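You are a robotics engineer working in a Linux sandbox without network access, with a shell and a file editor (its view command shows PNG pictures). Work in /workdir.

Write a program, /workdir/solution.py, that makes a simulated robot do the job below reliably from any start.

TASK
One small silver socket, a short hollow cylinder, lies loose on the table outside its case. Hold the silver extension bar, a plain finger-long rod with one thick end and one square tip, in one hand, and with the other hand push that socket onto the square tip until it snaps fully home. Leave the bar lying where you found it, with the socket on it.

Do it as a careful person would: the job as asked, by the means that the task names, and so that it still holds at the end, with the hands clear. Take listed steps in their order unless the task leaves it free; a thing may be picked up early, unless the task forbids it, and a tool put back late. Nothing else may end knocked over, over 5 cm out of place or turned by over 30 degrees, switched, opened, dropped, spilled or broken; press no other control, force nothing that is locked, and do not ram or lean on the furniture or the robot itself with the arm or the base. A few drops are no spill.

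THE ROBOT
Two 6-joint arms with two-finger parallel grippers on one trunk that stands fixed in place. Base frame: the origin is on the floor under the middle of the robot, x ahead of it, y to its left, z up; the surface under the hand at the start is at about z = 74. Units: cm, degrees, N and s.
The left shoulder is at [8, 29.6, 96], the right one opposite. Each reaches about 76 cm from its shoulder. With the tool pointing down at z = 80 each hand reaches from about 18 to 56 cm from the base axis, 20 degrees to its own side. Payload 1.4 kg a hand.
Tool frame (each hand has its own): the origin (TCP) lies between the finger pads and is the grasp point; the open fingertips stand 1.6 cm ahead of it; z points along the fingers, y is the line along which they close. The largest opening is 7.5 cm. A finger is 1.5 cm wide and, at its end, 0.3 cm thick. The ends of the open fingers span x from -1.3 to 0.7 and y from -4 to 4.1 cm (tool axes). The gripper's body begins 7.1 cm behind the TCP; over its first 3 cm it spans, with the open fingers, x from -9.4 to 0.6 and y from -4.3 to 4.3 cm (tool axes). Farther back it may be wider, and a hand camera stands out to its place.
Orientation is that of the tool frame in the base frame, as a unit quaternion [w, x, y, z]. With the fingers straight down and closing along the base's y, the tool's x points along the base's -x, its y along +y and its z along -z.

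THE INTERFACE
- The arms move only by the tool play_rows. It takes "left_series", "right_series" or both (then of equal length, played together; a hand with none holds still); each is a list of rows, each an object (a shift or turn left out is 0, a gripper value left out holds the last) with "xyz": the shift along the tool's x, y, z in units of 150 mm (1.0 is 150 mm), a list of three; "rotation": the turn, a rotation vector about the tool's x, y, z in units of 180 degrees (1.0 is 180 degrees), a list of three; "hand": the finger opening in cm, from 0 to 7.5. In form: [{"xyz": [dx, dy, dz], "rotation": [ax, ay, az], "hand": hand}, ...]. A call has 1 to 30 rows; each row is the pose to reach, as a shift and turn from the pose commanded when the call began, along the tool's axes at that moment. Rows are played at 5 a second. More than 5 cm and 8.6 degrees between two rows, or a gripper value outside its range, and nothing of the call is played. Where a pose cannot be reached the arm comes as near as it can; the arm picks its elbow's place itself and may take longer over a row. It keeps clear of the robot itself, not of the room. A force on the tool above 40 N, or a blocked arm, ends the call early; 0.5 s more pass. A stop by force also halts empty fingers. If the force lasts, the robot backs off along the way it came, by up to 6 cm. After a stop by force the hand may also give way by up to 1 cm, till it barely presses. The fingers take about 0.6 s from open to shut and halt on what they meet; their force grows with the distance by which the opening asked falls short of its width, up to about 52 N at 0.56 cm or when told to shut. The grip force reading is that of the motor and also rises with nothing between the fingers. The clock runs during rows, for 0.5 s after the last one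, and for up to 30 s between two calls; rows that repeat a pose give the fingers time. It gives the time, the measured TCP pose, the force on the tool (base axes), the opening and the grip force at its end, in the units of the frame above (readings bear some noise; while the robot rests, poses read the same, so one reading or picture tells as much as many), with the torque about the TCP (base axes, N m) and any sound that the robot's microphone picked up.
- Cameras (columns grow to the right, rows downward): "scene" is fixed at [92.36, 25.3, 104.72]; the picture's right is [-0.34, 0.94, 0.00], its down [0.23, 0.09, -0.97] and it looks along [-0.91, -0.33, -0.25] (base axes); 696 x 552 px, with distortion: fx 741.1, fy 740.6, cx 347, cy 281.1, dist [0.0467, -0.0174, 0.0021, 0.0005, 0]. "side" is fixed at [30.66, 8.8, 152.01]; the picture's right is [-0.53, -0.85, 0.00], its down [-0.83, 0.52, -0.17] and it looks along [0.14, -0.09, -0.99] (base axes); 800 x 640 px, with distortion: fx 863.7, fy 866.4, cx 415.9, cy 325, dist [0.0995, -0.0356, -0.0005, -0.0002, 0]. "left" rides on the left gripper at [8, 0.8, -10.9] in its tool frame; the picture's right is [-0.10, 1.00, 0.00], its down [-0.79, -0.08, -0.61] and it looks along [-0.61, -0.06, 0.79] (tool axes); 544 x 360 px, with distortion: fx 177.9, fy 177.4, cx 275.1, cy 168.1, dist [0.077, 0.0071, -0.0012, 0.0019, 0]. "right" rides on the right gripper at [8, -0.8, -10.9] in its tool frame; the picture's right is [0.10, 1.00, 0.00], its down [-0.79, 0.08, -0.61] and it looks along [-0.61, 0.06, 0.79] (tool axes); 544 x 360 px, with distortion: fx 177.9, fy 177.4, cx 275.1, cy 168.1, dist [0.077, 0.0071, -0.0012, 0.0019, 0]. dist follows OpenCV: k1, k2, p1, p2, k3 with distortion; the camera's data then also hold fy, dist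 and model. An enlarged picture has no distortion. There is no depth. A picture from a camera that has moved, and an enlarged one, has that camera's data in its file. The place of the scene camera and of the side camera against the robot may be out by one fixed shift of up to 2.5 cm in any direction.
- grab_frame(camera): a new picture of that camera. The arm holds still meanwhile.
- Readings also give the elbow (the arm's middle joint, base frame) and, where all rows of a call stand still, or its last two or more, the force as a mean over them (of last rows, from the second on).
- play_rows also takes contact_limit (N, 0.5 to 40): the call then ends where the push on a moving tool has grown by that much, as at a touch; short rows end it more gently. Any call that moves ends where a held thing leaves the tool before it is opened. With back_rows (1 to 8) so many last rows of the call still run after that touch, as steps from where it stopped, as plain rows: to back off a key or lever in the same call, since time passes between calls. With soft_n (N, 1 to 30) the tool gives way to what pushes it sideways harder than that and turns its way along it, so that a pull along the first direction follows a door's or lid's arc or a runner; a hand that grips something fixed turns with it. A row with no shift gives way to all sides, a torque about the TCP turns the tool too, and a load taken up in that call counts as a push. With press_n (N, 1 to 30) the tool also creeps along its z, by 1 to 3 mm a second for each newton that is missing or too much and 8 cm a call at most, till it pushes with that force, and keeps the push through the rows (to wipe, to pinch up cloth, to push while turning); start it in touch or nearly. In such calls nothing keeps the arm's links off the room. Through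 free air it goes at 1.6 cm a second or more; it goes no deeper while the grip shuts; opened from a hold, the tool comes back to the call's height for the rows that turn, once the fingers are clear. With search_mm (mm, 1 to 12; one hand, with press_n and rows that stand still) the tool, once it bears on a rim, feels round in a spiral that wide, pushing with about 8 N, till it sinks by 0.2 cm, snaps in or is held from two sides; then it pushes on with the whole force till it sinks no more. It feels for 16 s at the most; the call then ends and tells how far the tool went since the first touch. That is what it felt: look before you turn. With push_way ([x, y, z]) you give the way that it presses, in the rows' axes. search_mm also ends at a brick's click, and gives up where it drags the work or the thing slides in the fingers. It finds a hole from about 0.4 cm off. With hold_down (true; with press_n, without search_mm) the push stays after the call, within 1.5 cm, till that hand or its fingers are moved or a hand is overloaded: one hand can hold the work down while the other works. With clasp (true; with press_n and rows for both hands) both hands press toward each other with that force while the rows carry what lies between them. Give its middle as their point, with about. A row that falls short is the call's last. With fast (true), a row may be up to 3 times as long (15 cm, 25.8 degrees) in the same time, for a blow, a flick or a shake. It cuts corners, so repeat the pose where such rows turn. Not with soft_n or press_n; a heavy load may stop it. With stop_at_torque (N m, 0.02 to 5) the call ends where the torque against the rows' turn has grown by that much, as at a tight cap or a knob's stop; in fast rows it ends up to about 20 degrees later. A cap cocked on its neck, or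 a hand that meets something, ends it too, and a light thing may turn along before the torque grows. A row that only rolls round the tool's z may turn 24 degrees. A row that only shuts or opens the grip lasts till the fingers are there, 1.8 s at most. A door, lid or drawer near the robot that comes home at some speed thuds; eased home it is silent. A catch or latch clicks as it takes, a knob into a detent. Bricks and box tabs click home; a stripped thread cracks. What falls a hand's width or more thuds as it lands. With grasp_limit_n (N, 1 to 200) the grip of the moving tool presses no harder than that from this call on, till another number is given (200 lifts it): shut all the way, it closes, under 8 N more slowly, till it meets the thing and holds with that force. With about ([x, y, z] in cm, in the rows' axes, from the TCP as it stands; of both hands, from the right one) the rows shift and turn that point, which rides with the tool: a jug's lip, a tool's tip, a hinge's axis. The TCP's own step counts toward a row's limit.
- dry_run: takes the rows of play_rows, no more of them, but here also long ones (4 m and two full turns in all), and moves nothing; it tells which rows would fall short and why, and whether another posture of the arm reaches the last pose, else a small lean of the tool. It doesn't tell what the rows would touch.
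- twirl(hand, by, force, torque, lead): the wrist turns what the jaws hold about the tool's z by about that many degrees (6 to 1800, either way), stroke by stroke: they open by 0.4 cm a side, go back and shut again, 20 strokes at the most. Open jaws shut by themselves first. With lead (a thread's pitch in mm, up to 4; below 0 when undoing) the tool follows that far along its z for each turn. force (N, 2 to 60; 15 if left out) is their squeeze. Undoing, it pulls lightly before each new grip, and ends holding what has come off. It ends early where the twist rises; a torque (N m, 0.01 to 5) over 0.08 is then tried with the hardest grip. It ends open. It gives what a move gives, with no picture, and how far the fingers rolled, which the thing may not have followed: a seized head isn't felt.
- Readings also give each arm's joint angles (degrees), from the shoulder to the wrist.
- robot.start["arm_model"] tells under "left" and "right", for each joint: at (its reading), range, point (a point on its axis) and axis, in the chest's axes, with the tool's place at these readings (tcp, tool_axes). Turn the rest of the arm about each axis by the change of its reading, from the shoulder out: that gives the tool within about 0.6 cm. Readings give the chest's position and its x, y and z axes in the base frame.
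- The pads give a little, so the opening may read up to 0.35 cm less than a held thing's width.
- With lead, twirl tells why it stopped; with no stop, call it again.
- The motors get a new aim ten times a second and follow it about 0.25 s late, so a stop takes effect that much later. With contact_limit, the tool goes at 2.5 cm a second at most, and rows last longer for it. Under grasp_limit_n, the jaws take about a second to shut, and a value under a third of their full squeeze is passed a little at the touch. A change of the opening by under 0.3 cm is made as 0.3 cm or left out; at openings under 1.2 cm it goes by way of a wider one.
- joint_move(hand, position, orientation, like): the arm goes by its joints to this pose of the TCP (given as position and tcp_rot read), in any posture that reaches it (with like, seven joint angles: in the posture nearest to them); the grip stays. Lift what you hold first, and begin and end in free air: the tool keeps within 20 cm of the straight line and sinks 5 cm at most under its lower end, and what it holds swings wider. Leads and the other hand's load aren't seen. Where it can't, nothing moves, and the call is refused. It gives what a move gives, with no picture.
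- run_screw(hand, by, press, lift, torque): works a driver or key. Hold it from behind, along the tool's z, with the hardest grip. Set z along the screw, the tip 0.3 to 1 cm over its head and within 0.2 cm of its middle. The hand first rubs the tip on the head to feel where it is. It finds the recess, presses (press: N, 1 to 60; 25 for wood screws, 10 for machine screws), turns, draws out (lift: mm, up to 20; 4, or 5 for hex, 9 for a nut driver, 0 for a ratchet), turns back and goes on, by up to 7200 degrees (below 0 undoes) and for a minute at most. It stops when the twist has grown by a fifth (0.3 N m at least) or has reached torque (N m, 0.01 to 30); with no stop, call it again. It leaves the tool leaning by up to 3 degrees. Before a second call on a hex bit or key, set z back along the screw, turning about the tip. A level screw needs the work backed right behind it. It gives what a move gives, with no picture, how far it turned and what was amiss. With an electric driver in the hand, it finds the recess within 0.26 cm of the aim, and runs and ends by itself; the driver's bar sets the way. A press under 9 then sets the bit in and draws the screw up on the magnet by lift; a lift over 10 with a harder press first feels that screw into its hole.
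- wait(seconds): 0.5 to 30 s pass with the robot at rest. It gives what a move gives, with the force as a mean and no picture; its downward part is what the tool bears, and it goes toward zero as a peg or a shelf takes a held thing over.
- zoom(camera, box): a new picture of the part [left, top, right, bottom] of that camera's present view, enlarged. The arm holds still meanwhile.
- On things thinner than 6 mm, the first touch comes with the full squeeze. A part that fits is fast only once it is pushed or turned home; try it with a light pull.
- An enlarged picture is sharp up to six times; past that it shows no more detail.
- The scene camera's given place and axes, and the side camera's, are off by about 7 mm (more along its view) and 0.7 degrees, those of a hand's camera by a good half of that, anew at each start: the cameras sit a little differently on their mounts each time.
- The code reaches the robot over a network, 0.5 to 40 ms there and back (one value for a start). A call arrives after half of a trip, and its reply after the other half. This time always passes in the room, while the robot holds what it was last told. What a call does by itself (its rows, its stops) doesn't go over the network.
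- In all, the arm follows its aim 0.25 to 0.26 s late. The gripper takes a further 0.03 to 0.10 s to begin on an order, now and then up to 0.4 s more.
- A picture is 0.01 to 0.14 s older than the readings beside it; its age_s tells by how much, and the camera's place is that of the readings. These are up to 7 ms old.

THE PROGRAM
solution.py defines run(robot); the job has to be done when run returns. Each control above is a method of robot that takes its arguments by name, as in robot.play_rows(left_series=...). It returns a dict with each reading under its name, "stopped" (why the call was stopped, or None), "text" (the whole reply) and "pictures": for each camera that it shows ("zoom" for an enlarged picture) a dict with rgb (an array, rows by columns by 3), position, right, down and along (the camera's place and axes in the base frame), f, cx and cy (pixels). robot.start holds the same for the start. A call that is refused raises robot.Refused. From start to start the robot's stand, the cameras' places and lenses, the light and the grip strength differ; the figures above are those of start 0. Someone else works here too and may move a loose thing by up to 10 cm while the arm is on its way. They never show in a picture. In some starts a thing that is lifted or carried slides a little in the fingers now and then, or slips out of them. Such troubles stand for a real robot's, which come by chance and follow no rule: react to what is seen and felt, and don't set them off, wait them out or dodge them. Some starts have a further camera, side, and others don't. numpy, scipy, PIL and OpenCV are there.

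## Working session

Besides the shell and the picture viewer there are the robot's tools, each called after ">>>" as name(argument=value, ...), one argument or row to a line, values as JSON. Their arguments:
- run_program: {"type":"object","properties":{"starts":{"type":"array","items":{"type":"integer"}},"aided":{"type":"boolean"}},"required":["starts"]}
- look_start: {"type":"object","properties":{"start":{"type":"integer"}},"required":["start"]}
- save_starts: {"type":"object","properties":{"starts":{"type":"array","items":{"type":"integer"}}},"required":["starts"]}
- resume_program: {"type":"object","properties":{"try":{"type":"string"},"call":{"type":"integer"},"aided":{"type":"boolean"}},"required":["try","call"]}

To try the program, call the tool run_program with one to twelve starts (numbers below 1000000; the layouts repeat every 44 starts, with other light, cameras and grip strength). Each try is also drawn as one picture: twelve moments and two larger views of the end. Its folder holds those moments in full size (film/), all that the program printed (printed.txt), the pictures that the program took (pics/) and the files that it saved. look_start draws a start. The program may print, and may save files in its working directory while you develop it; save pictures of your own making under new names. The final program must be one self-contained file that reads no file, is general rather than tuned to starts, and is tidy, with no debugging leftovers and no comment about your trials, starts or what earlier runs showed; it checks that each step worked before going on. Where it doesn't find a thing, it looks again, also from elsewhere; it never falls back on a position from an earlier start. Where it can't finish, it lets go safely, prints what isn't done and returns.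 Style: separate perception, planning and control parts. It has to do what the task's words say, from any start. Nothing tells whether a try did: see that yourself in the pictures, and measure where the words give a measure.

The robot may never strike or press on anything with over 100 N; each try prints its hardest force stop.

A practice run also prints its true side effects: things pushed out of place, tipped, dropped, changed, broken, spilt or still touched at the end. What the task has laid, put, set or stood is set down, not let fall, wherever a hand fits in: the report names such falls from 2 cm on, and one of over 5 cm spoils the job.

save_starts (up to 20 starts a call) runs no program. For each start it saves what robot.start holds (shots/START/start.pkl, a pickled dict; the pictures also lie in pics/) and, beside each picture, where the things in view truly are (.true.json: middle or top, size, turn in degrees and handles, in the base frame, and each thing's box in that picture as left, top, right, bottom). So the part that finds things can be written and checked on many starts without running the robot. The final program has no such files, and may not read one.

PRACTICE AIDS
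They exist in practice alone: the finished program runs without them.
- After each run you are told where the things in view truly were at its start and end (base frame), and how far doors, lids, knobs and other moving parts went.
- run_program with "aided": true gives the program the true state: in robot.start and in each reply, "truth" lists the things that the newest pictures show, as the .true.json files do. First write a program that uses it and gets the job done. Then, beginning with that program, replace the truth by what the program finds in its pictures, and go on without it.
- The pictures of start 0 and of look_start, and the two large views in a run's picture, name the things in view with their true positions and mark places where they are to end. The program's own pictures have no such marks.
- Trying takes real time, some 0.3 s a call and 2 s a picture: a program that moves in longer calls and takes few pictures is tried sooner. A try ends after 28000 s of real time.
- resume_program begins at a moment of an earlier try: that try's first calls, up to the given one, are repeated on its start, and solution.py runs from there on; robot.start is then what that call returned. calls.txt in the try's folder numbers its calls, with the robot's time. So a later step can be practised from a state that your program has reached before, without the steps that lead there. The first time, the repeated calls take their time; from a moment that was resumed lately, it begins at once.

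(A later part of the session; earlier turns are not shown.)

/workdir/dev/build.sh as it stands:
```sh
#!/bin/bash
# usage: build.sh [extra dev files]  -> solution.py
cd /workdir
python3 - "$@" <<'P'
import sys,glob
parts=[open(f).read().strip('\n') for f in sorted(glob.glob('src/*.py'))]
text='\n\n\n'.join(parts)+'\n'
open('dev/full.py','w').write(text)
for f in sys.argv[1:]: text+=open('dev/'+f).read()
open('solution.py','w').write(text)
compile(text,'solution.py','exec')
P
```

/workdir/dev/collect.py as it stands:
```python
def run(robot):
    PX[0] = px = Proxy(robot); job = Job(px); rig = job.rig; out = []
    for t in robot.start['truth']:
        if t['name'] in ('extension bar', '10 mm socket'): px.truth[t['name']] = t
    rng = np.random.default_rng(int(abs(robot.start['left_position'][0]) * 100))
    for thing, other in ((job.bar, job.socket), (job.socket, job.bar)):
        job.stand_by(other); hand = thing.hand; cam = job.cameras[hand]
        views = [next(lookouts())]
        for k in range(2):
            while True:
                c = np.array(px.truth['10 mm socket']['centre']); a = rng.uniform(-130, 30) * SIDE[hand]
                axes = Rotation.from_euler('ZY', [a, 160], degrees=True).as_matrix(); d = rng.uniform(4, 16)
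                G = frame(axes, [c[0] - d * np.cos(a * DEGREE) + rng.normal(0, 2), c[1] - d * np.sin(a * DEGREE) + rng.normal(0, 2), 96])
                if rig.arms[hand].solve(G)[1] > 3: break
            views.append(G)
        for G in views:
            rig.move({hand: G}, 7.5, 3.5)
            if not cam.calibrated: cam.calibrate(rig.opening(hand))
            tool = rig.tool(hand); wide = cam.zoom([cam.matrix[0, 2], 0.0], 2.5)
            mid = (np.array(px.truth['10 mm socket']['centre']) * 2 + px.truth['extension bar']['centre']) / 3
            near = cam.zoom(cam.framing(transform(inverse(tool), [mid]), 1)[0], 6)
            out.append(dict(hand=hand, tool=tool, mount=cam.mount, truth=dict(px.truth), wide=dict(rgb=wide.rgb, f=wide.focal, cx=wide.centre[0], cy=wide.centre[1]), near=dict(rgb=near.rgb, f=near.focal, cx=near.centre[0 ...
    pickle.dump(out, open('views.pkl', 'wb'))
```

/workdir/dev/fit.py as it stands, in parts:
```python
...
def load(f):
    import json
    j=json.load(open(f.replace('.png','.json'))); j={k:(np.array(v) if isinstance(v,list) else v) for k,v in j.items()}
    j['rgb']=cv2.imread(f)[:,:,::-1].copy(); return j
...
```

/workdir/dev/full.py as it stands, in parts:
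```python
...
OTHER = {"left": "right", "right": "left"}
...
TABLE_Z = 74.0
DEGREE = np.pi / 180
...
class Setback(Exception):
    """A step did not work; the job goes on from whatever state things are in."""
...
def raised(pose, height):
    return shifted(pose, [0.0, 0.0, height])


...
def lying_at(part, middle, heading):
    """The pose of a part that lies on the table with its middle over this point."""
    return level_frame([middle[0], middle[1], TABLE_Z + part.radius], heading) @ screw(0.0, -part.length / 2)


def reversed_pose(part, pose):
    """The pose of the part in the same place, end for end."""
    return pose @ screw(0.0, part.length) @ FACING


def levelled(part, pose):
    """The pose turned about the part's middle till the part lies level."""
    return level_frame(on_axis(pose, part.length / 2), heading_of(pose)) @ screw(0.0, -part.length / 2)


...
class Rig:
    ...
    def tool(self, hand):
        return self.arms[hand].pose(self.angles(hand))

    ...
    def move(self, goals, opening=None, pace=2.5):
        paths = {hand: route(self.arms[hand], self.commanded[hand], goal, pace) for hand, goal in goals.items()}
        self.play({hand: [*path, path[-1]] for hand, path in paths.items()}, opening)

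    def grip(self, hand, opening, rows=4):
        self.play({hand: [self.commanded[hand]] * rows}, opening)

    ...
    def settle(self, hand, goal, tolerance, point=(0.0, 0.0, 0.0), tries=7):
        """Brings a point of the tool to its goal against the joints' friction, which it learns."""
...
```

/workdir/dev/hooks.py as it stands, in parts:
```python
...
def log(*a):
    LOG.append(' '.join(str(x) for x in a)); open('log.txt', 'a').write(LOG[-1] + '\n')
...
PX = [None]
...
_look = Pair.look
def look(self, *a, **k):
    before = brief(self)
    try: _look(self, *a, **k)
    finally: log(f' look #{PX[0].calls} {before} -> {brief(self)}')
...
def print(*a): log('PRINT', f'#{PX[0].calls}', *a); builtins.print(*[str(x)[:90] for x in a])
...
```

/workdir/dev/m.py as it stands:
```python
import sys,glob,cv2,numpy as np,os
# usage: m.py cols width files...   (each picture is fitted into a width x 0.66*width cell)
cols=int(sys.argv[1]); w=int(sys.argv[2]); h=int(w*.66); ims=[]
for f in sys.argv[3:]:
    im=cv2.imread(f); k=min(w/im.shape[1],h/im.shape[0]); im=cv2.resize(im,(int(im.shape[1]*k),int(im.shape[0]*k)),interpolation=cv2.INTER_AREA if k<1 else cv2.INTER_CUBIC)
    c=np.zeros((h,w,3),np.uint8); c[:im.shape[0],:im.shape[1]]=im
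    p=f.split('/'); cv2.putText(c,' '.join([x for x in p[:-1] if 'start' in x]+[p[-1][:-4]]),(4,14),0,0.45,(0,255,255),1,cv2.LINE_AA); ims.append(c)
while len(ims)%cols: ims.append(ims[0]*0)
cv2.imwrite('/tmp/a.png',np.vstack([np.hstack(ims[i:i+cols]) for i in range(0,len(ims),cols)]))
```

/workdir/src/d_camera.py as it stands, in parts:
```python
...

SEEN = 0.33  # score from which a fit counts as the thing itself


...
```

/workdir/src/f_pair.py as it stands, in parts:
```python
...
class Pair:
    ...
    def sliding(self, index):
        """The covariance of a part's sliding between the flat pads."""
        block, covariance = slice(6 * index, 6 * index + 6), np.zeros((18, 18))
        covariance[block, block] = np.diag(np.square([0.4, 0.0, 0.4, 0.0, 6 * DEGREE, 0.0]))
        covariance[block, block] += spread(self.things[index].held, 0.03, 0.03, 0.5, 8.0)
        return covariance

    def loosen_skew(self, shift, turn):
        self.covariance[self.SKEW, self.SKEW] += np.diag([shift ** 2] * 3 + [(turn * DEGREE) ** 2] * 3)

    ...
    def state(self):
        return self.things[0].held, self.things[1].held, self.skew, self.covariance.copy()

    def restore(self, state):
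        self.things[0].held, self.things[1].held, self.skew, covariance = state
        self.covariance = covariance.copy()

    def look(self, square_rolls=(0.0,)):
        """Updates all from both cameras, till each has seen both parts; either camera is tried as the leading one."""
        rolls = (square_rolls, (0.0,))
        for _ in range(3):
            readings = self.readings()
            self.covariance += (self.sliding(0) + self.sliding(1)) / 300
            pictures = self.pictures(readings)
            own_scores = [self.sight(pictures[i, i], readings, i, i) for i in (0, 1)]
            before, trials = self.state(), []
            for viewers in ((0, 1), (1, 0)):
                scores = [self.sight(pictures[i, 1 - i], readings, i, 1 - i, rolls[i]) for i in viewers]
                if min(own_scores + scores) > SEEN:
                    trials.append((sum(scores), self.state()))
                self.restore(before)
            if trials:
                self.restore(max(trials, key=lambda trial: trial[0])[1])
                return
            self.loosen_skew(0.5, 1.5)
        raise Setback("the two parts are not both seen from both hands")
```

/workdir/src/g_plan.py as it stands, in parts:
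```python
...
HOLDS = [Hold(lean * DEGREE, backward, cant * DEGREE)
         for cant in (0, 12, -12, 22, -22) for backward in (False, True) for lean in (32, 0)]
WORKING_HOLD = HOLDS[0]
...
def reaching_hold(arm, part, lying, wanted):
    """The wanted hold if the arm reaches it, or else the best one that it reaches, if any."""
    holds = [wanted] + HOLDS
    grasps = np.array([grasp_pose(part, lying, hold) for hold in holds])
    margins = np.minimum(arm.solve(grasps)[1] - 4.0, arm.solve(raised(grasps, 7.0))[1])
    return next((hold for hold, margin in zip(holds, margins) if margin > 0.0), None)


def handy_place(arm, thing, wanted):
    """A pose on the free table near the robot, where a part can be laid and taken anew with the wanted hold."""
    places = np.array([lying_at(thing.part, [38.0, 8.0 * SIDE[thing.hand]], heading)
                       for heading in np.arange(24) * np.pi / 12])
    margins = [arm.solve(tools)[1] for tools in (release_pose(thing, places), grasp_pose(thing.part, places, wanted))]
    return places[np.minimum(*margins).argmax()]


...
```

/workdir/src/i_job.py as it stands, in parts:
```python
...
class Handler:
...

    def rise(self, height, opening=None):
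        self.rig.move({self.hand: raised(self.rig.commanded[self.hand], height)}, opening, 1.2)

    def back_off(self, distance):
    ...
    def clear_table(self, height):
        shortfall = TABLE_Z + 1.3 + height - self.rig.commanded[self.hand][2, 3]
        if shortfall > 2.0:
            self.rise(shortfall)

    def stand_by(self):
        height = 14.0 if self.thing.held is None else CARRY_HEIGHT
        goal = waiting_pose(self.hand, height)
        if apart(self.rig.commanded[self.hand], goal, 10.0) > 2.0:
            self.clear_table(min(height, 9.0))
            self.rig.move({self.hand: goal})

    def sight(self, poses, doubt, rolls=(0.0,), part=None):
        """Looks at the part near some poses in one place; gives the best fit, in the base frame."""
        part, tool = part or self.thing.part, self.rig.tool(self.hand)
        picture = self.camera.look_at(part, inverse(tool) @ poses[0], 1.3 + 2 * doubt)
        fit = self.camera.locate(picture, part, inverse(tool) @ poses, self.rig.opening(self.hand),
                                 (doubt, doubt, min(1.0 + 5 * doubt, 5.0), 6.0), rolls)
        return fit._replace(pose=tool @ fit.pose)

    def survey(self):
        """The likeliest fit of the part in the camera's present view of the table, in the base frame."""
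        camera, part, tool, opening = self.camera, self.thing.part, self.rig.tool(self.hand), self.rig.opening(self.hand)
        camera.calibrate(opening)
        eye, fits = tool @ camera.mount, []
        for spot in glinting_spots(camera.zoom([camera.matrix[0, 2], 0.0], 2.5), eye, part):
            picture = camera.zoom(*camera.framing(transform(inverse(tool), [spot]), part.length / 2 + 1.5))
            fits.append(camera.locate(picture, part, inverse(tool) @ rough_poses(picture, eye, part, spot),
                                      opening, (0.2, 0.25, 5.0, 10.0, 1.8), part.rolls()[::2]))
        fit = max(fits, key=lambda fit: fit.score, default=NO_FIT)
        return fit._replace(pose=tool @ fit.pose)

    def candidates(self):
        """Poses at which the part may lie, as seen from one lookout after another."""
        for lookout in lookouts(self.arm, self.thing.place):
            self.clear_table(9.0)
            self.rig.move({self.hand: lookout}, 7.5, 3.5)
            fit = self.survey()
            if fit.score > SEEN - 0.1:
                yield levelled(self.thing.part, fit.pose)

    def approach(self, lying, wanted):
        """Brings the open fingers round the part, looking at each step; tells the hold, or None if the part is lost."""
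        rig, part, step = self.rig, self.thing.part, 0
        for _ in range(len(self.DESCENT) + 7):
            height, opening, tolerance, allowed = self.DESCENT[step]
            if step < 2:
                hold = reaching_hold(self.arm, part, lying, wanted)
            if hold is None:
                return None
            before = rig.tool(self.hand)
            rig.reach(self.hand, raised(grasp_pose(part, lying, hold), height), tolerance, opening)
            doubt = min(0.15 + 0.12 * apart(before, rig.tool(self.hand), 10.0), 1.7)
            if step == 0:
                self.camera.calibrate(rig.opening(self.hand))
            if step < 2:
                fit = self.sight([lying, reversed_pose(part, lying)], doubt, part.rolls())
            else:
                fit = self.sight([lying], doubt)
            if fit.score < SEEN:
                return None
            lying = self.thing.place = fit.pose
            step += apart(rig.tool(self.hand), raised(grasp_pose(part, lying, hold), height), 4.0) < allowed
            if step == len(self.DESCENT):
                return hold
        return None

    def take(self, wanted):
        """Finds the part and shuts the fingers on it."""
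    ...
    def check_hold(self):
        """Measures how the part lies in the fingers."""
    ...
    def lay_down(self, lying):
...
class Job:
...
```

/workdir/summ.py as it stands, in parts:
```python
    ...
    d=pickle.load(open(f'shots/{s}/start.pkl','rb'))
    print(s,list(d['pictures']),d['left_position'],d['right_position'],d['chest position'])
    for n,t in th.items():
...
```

```bash
cd /workdir && grep -v "truth" runs/031_start26/log.txt | sed -n '/^take #40/,/^take #93/p' | cut -c1-110; grep -v "truth" runs/031_start34/log.txt | sed -n '/^meet/,/^take #/p' | cut -c1-120 | awk 'NR<32 || /held|look|press|^[a-zP#]/ || /fitted|with/'
```

```text
take #40 t=50.5 left
  fit #43 fingers 0.62 roll 0 d [0.28 0.39 0.59] [0. 0. 0.]
  spots #44 bar [[52.0, -5.75], [49.75, -13.25], [63.0, -23.0]]
  fit #45 bar 0.38 roll 30 d [ 0.15  0.34 -0.92] [-13.6   7.2   7.9]
  fit #45 bar 0.35 roll 120 d [-0.06 -0.09  0.24] [-5.7 -0.6  3. ]
  fit #45 bar 0.33 roll 120 d [ 0.08 -0.15  0.19] [-8.6 12.3 -9.6]
  fit #45 bar 0.29 roll 60 d [-0.28  0.69 -0.74] [-0.5 -3.6  6.5]
  fit #46 bar 0.09 roll 120 d [-0.22 -0.13  0.36] [ 6.1 -0.8  5.2]
  fit #46 bar 0.09 roll 150 d [-0.06 -0.19  0.38] [ 1.2 -1.2  0.4]
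  fit #46 bar 0.09 roll 120 d [-0.14 -0.28  0.51] [ 1.2 -1.   4.2]
  fit #46 bar 0.10 roll 90 d [ 0.09  0.17 -0.2 ] [-2.7 -0.3  2.3]
  fit #47 bar 0.06 roll 0 d [-0.04  0.13  0.14] [ 1.3 -0.4 -2.6]
  fit #47 bar 0.05 roll 0 d [ 0.13 -0.02 -0.47] [-0.9  0.2 -0.4]
  fit #47 bar 0.06 roll 0 d [-0.07  0.04  0.23] [-0.6  1.9 -0.3]
  fit #47 bar 0.05 roll 90 d [ 0.13  0.16 -0.29] [-3.4 -0.7  3.2]
  fit #49 fingers 0.84 roll 0 d [0.28 0.37 0.6 ] [0. 0. 0.]
  fit #50 bar 0.47 roll 0 d [ 3.31  4.26 -0.91] [-5.7 -3.5 -4.6]
  fit #50 bar 0.30 roll 0 d [ 3.29  4.16 -1.06] [-2.6 -3.1 -4.3]
  fit #53 fingers 0.65 roll 0 d [0.28 0.36 0.6 ] [0. 0. 0.]
  fit #54 bar 0.11 roll 0 d [-2.34  0.6   0.35] [-1.  -2.8  1. ]
  fit #54 bar 0.18 roll 60 d [-2.79 -0.97  0.82] [-8.5 -0.7 -5.6]
  fit #56 fingers 0.80 roll 0 d [0.28 0.37 0.6 ] [0. 0. 0.]
  spots #57 bar [[53.75, -6.75], [51.75, -14.5], [55.5, 18.25]]
  fit #58 bar 0.38 roll 0 d [ 0.14  0.4  -1.5 ] [ 5.6 -3.  -3. ]
  fit #58 bar 0.53 roll 60 d [-0.02  0.51 -1.93] [-6.3 -2.  -3.9]
  fit #58 bar 0.40 roll 120 d [ 0.06 -0.47 -0.45] [-1.7  1.  12.8]
  fit #58 bar 0.31 roll 120 d [ 0.12 -0.13 -0.97] [12.2 -3.   1.9]
  fit #59 bar 0.21 roll 120 d [ 0.39  0.35 -1.5 ] [ 8.5  1.9 -3.1]
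  fit #59 bar 0.14 roll 0 d [ 0.26  0.43 -0.43] [-1.8  0.2  2.2]
  fit #59 bar 0.13 roll 0 d [-0.3   0.08  0.44] [-0.9  0.3 10.5]
  fit #59 bar 0.10 roll 30 d [ 0.05 -0.13  0.1 ] [-0.7 -1.9 -7.5]
  fit #60 bar 0.19 roll 60 d [-0.38  0.05 -1.13] [-10.2   2.8   8.1]
  fit #60 bar 0.18 roll 150 d [ 0.89 -0.38  0.91] [ 1.1 -0.9  1.8]
  fit #60 bar 0.14 roll 150 d [-0.7  -0.12 -1.18] [-13.3   3.5  -9.3]
  fit #60 bar 0.14 roll 30 d [0.08 0.08 0.22] [-1.2  0.7 -3.6]
  fit #62 fingers 0.67 roll 0 d [0.28 0.37 0.6 ] [0. 0. 0.]
  fit #63 bar 0.54 roll 165 d [-0.49 -0.82 -1.04] [-2.5  2.5  0.7]
  fit #63 bar 0.38 roll 105 d [-0.42 -0.56 -1.9 ] [2.4 1.2 0.3]
  fit #65 bar 0.64 roll 0 d [ 0.3   0.21 -0.39] [0.3 0.3 0.2]
  fit #65 bar 0.42 roll 0 d [ 0.3   0.46 -0.76] [-2.2 -1.  -1.8]
  fit #71 bar 0.62 roll 0 d [-0.3  -0.33 -0.2 ] [ 0.5 -0.3 -0.6]
  fit #80 bar 0.61 roll 0 d [-0.26 -0.09 -0.05] [0.1 0.4 0.7]
  fit #82 bar 0.64 roll 0 d [-0.05  0.03 -0.11] [ 0.2 -0.   0.2]
  fit #91 bar 0.63 roll 0 d [-0.01 -0.03 -0.03] [ 0.1 -0.1 -0.1]
#93 t=121.2 stopped in row 6 (left hand): the held thing left the tool; the commanded pose is now the measured
PRINT #93 Setback: stopped in row 6 (left hand): the held thing left the tool
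take_stock #93 t=121.2 
take #93 t=121.2 left
meet #121 t=140.9 
  fit #125 bar 0.69 roll 0 d [0.01 0.   0.  ] [ 0.2 -0.6  0.1]
  fit #125 bar 0.69 roll 0 d [ 0.01  0.   -0.  ] [ 0.2 -0.6  0.1]
  fit #127 socket 0.69 roll 0 d [-0.01  0.01 -0.06] [0.2 0.4 0.3]
  fit #127 socket 0.69 roll 0 d [-0.01  0.01 -0.06] [0.2 0.5 0.3]
  fit #126 socket 0.49 roll 120 d [0.17 1.62 0.32] [ 0.  -1.1  5.2]
  fit #128 bar 0.25 roll 0 d [0.08 0.46 0.91] [ 0.1 -1.5  1.6]
  fit #128 bar 0.31 roll 0 d [ 0.41  0.03 -1.25] [ 1.   2.6 -0.1]
  fit #126 socket 0.49 roll 120 d [0.16 1.62 0.29] [-0.2 -1.1  5.2]
  fit #129 bar 0.69 roll 0 d [ 0.   -0.    0.01] [ 0. -0.  0.]
  fit #129 bar 0.69 roll 0 d [ 0.   -0.    0.02] [-0. -0.  0.]
  fit #131 socket 0.69 roll 0 d [-0. -0. -0.] [-0.  0.  0.]
  fit #131 socket 0.69 roll 0 d [-0. -0. -0.] [-0.   0.1  0. ]
  fit #130 socket 0.50 roll 120 d [0.1  1.63 0.31] [ 0.  -1.   5.2]
  fit #132 bar 0.27 roll 0 d [-0.01  0.38  0.81] [-0.5 -1.7  1. ]
  fit #132 bar 0.31 roll 0 d [ 0.51 -0.19 -1.93] [ 1.8  2.9 -1.3]
  fit #130 socket 0.50 roll 120 d [0.1  1.63 0.32] [ 0.1 -1.   5.2]
  fit #133 bar 0.69 roll 0 d [-0.   -0.    0.01] [-0.  0.  0.]
  fit #133 bar 0.69 roll 0 d [-0.   -0.    0.02] [-0.  0.  0.]
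  fit #135 socket 0.69 roll 0 d [-0. -0. -0.] [-0.   0.   0.1]
  fit #135 socket 0.69 roll 0 d [-0. -0. -0.] [-0.   0.1  0.2]
  fit #134 socket 0.52 roll 120 d [0.29 1.63 0.83] [4.9 0.1 4.4]
  fit #136 bar 0.32 roll 0 d [0.41 0.38 0.24] [-1.6  1.8  0.3]
  fit #136 bar 0.32 roll 0 d [ 0.33  0.05 -1.6 ] [ 1.3  2.  -0.8]
  fit #134 socket 0.52 roll 120 d [0.29 1.63 0.82] [4.9 0.1 4.4]
 look #136 [-0.64 -9.52  5.48] [-0.1  0.4  1.5] -> [-0.52 -9.6   5.44] [0.8 0.8 1. ]
PRINT #136 Setback: the two parts are not both seen from both hands
take_stock #136 t=149.9 
check_hold #136 t=149.9 left
  fit #137 bar 0.70 roll 0 d [-0.    0.   -0.04] [ 0.1 -0.  -0. ]
  held left [0.17 0.   0.08] [ 0.   1.1 -0. ] roll 163 0
check_hold #137 t=149.9 right
  held right [0.38 0.01 0.17] [-0.   5.7  0.4] roll 62 0
meet #138 t=149.9 
 look #145 [-5.69  7.34  5.5 ] [-0.4  0.6 -1.1] -> [-5.87  8.3   6.15] [ -2.7   2.5 -26.8]
 look #153 [-7.34  5.42  5.45] [-0.2  0.5 -1.7] -> [-7.66  6.73  5.84] [-3.9  3.3  0.7]
 look #158 [0.03 0.24 4.12] [-0.7  0.2  0.4] -> [-0.01 -0.02  4.46] [-0.7  0.8  0.5]
 look #163 [-0.15  0.01  1.52] [-0.8 -0.4 -0. ] -> [ 0.01 -0.17  1.8 ] [-0.8 -0.7  0.1]
  pressing from [ 0.01 -0.17  1.8 ] [-0.8 -0.7  0.1]
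engage #163 t=176.7 
  press #164 F [0.  0.  2.5] trim [-0.01  0.17 -1.8 ] -> [-1.03 -0.23 -0.02] [-7.8  8.2 -2.4]
  press #165 F [0.  0.  2.5] trim [ 1.14  0.64 -1.8 ] -> [ 0.09  0.3  -0.17] [-8.   8.5 -2.3]
  press #166 F [0.  0.  2.5] trim [ 1.34  0.65 -1.8 ] -> [ 0.5   0.54 -0.19] [-8.1  8.6 -2.1]
  press #167 F [1.2 1.2 2.5] trim [ 1.34  0.65 -1.8 ] -> [-0.05  0.11 -0.3 ] [-8.6  8.2 -2. ]
  press #168 F [0. 0. 8.] trim [ 1.34  0.65 -1.8 ] -> [-0.12  0.18 -0.98] [ 1.5 -0.4 -2.4]
press_home #168 t=196.4 
#169 t=202.0 None ['heard: snap']
  press #169 F [0.  0.  2.5] trim [ 1.34  0.65 -1.8 ] -> [-0.11  0.13 -1.18] [ 2.  -0.3 -1.9]
  press #170 F [ 0.  0. -4.] trim [ 1.34  0.65 -1.8 ] -> [-0.07  0.15 -0.35] [ 0.8 -0.7 -2.1]
  press #171 F [0. 0. 0.] trim [ 1.34  0.65 -1.8 ] -> [-0.07  0.13 -0.74] [ 1.7 -0.9 -2.2]
take_stock #171 t=205.2 
check_hold #173 t=208.9 left
  fit #174 bar with its socket 0.52 roll 0 d [-0.01 -0.04  0.07] [ 0.4 -0.5 -1. ]
  held left [0.18 0.01 0.03] [-0.   1.6  0.3] roll 162 0
put_back #174 t=208.9 
lay_down #176 t=214.7 left
take #187 t=232.2 left
```

```bash
cd /workdir && python3 dev/m.py 4 480 runs/031_start26/o0{45,50,54,58}.jpg runs/031_start34/o{126,128,132,136}.jpg; grep -v "truth" runs/031_start34/log.txt | sed -n '1,/^meet/p' | grep "^[a-zP#]\|held" | cut -c1-120
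```

```text
take_stock #0 t=0 
take #1 t=3.8 left
check_hold #34 t=42.8 left
  held left [0.05 0.01 0.39] [ 0.  -0.1  1. ] roll 150 4
lay_down #35 t=42.8 left
take #46 t=61.4 left
check_hold #80 t=100.2 left
  held left [ 0.16 -0.01  0.1 ] [ 0.   0.7 -0.7] roll 164 0
take #82 t=104.4 right
check_hold #120 t=140.9 right
  held right [0.35 0.02 0.22] [-0.   5.3  0.8] roll 61 0
meet #121 t=140.9 
```

View /tmp/a.png

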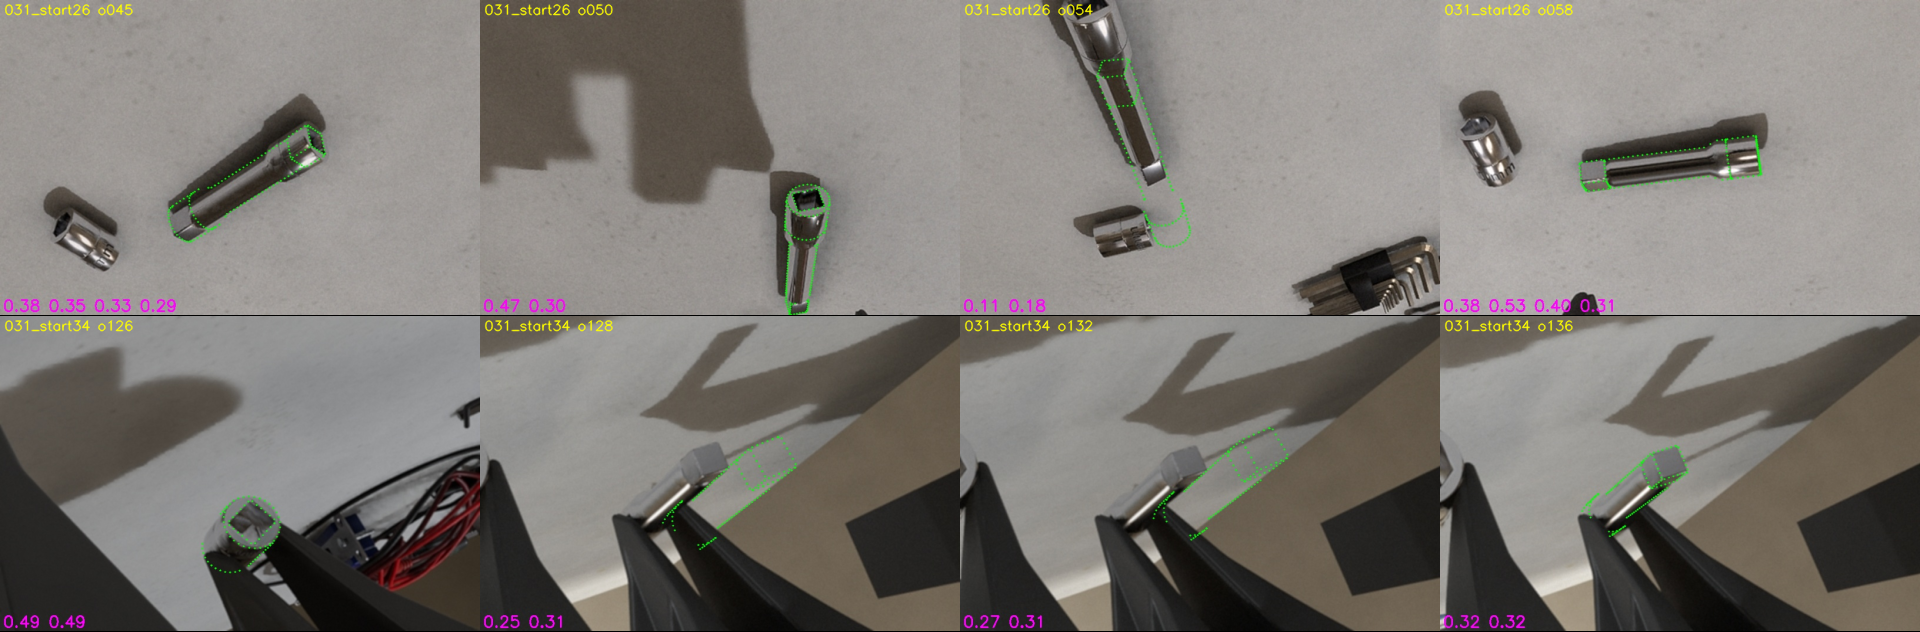

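```bash
cd /workdir && python3 - <<'P'
def sub(f, old, new):
    s=open(f).read(); assert s.count(old)==1, (f, old[:60], s.count(old)); open(f,'w').write(s.replace(old,new))
j='src/i_job.py'
sub(j,'''            if fit.score > SEEN - 0.1:
                yield levelled(self.thing.part, fit.pose)
''','''            if fit.score > SEEN - 0.1:
                fit = self.sight_either_way(levelled(self.thing.part, fit.pose), 0.8)
            if fit.score > SEEN - 0.05:
                yield levelled(self.thing.part, fit.pose)
''')
sub(j,'''    def survey(self):''','''    def sight_either_way(self, lying, doubt):
        part = self.thing.part
        return self.sight([lying, reversed_pose(part, lying)], doubt, part.rolls())

    def survey(self):''')
sub(j,'''            if step < 2:
                fit = self.sight([lying, reversed_pose(part, lying)], doubt, part.rolls())
            else:
                fit = self.sight([lying], doubt)
''','''            fit = self.sight_either_way(lying, doubt) if step < 2 else self.sight([lying], doubt)
''')
sub(j,'''    def rise(self, height, opening=None):
        self.rig.move({self.hand: raised(self.rig.commanded[self.hand], height)}, opening, 1.2)
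''','''    def rise(self, height):
        goal = raised(self.rig.tool(self.hand), height)
        self.rig.move({self.hand: goal}, pace=1.2)
        self.rig.settle(self.hand, goal, 1.2, tries=2)
''')
sub(j,"shortfall = TABLE_Z + 1.3 + height - self.rig.commanded[self.hand][2, 3]","shortfall = TABLE_Z + 1.3 + height - self.rig.tool(self.hand)[2, 3]")
d='src/d_camera.py'
sub(d,"SEEN = 0.33  # score from which a fit counts as the thing itself\n","SEEN, CLEARLY_SEEN = 0.33, 0.45  # scores from which a fit counts as the thing itself\n")
f='src/f_pair.py'
s=open(f).read()
old=s[s.index('    def look(self'):]
sub(f,old,'''    def look(self, square_rolls=(0.0,)):
        """Updates all from both cameras; either one is tried as the first to find the other hand's part."""
        rolls = (square_rolls, (0.0,))
        for _ in range(3):
            readings = self.readings()
            self.covariance += (self.sliding(0) + self.sliding(1)) / 300
            pictures = self.pictures(readings)
            own = [self.sight(pictures[i, i], readings, i, i) for i in (0, 1)]
            before, trials = self.state(), []
            for viewers in ((0, 1), (1, 0)):
                across = {i: self.sight(pictures[i, 1 - i], readings, i, 1 - i, rolls[i]) for i in viewers}
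                if min(own) > SEEN and across[0] > (SEEN if across[1] > SEEN else CLEARLY_SEEN):
                    trials.append((across[0] + across[1], self.state()))
                self.restore(before)
            if trials:
                self.restore(max(trials, key=lambda trial: trial[0])[1])
                return
            self.loosen_skew(0.5, 1.5)
        raise Setback("the two parts are not seen together")
''')
P
cat > dev/faults.py <<'P'


# ---- fault injection (development only): the fault is chosen by the start's right-hand position
import os
FAULTS = FAULT_LIST
def pick_fault():
    os.makedirs('/tmp/faultclaims', exist_ok=True)
    key = tuple(PX[0].start['right_position']) + tuple(PX[0].start['left_position'])
    return FAULTS[key] if key in FAULTS else None
def drop(rig, hand):
    rig.grip(hand, 3.0, 3); rig.grip(hand, 0.0, 4); log('FAULT drop', hand); raise Setback('injected drop')
def once(cls, name, before=None, after=None):
    f = getattr(cls, name); state = [True]
    def g(self, *a, **k):
        if before and state[0]: state[0] = False; before(self)
        r = f(self, *a, **k)
        if after and state[0]: state[0] = False; after(self)
        return r
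    setattr(cls, name, g)
def displace(job, thing, xy, heading):
    h = job.handlers[thing.hand]; job.handlers[OTHER[thing.hand]].stand_by()
    h.take(WORKING_HOLD); h.rise(3.0); h.check_hold()
    goal = lying_at(thing.part, xy, heading * DEGREE)
    hold = reaching_hold(h.arm, thing.part, goal, WORKING_HOLD); log('FAULT displace', xy, heading, hold and HOLDS.index(hold))
    if hold != thing.hold:
        h.lay_down(handy_place(h.arm, thing, hold)); h.take(hold); h.rise(3.0); h.check_hold()
    h.lay_down(goal); thing.place = None; h.stand_by(); log('FAULT displaced')
_work = Job.work
def work(self):
    if not hasattr(self, 'faulted'):
        self.faulted = True; fault = pick_fault(); builtins.print('fault', fault)
        if fault == 'socket at meet': once(Joiner, 'line_up', before=lambda s: drop(s.rig, 'right'))
        if fault == 'bar at engage': once(Joiner, 'engage', after=lambda s: drop(s.rig, 'left'))
        if fault == 'socket at engage': once(Joiner, 'engage', after=lambda s: drop(s.rig, 'right'))
        if fault == 'bar after snap': once(Joiner, 'press_home', after=lambda s: drop(s.rig, 'left'))
        if fault == 'bar on way home': once(Job, 'put_back', before=lambda s: drop(s.rig, 'left'))
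        if fault == 'bar at line up': once(Joiner, 'engage', before=lambda s: drop(s.rig, 'left'))
        if isinstance(fault, tuple): displace(self, getattr(self, fault[0]), fault[1], fault[2])
    _work(self)
Job.work = work
P
cat > dev/mkfaults.py <<'P'
import sys,pickle
F=eval(sys.argv[1]); out={}
for s,f in F.items():
    d=pickle.load(open(f'/workdir/shots/{s}/start.pkl','rb')); out[tuple(d['right_position'])+tuple(d['left_position'])]=f
assert len(out)==len(F)
open('/workdir/dev/faults_now.py','w').write(open('/workdir/dev/faults.py').read().replace('FAULT_LIST',repr(out)))
P
python3 dev/mkfaults.py "{35:'socket at meet',36:'bar at engage',37:'socket at engage',38:'bar after snap',39:'bar on way home',40:'bar at line up',41:('socket',(52,0),180),42:('socket',(50,-6),-90),43:('bar',(58,2),-90),44:('bar',(44,8),90)}" && dev/build.sh hooks.py faults_now.py
```

```text
(no output)
```

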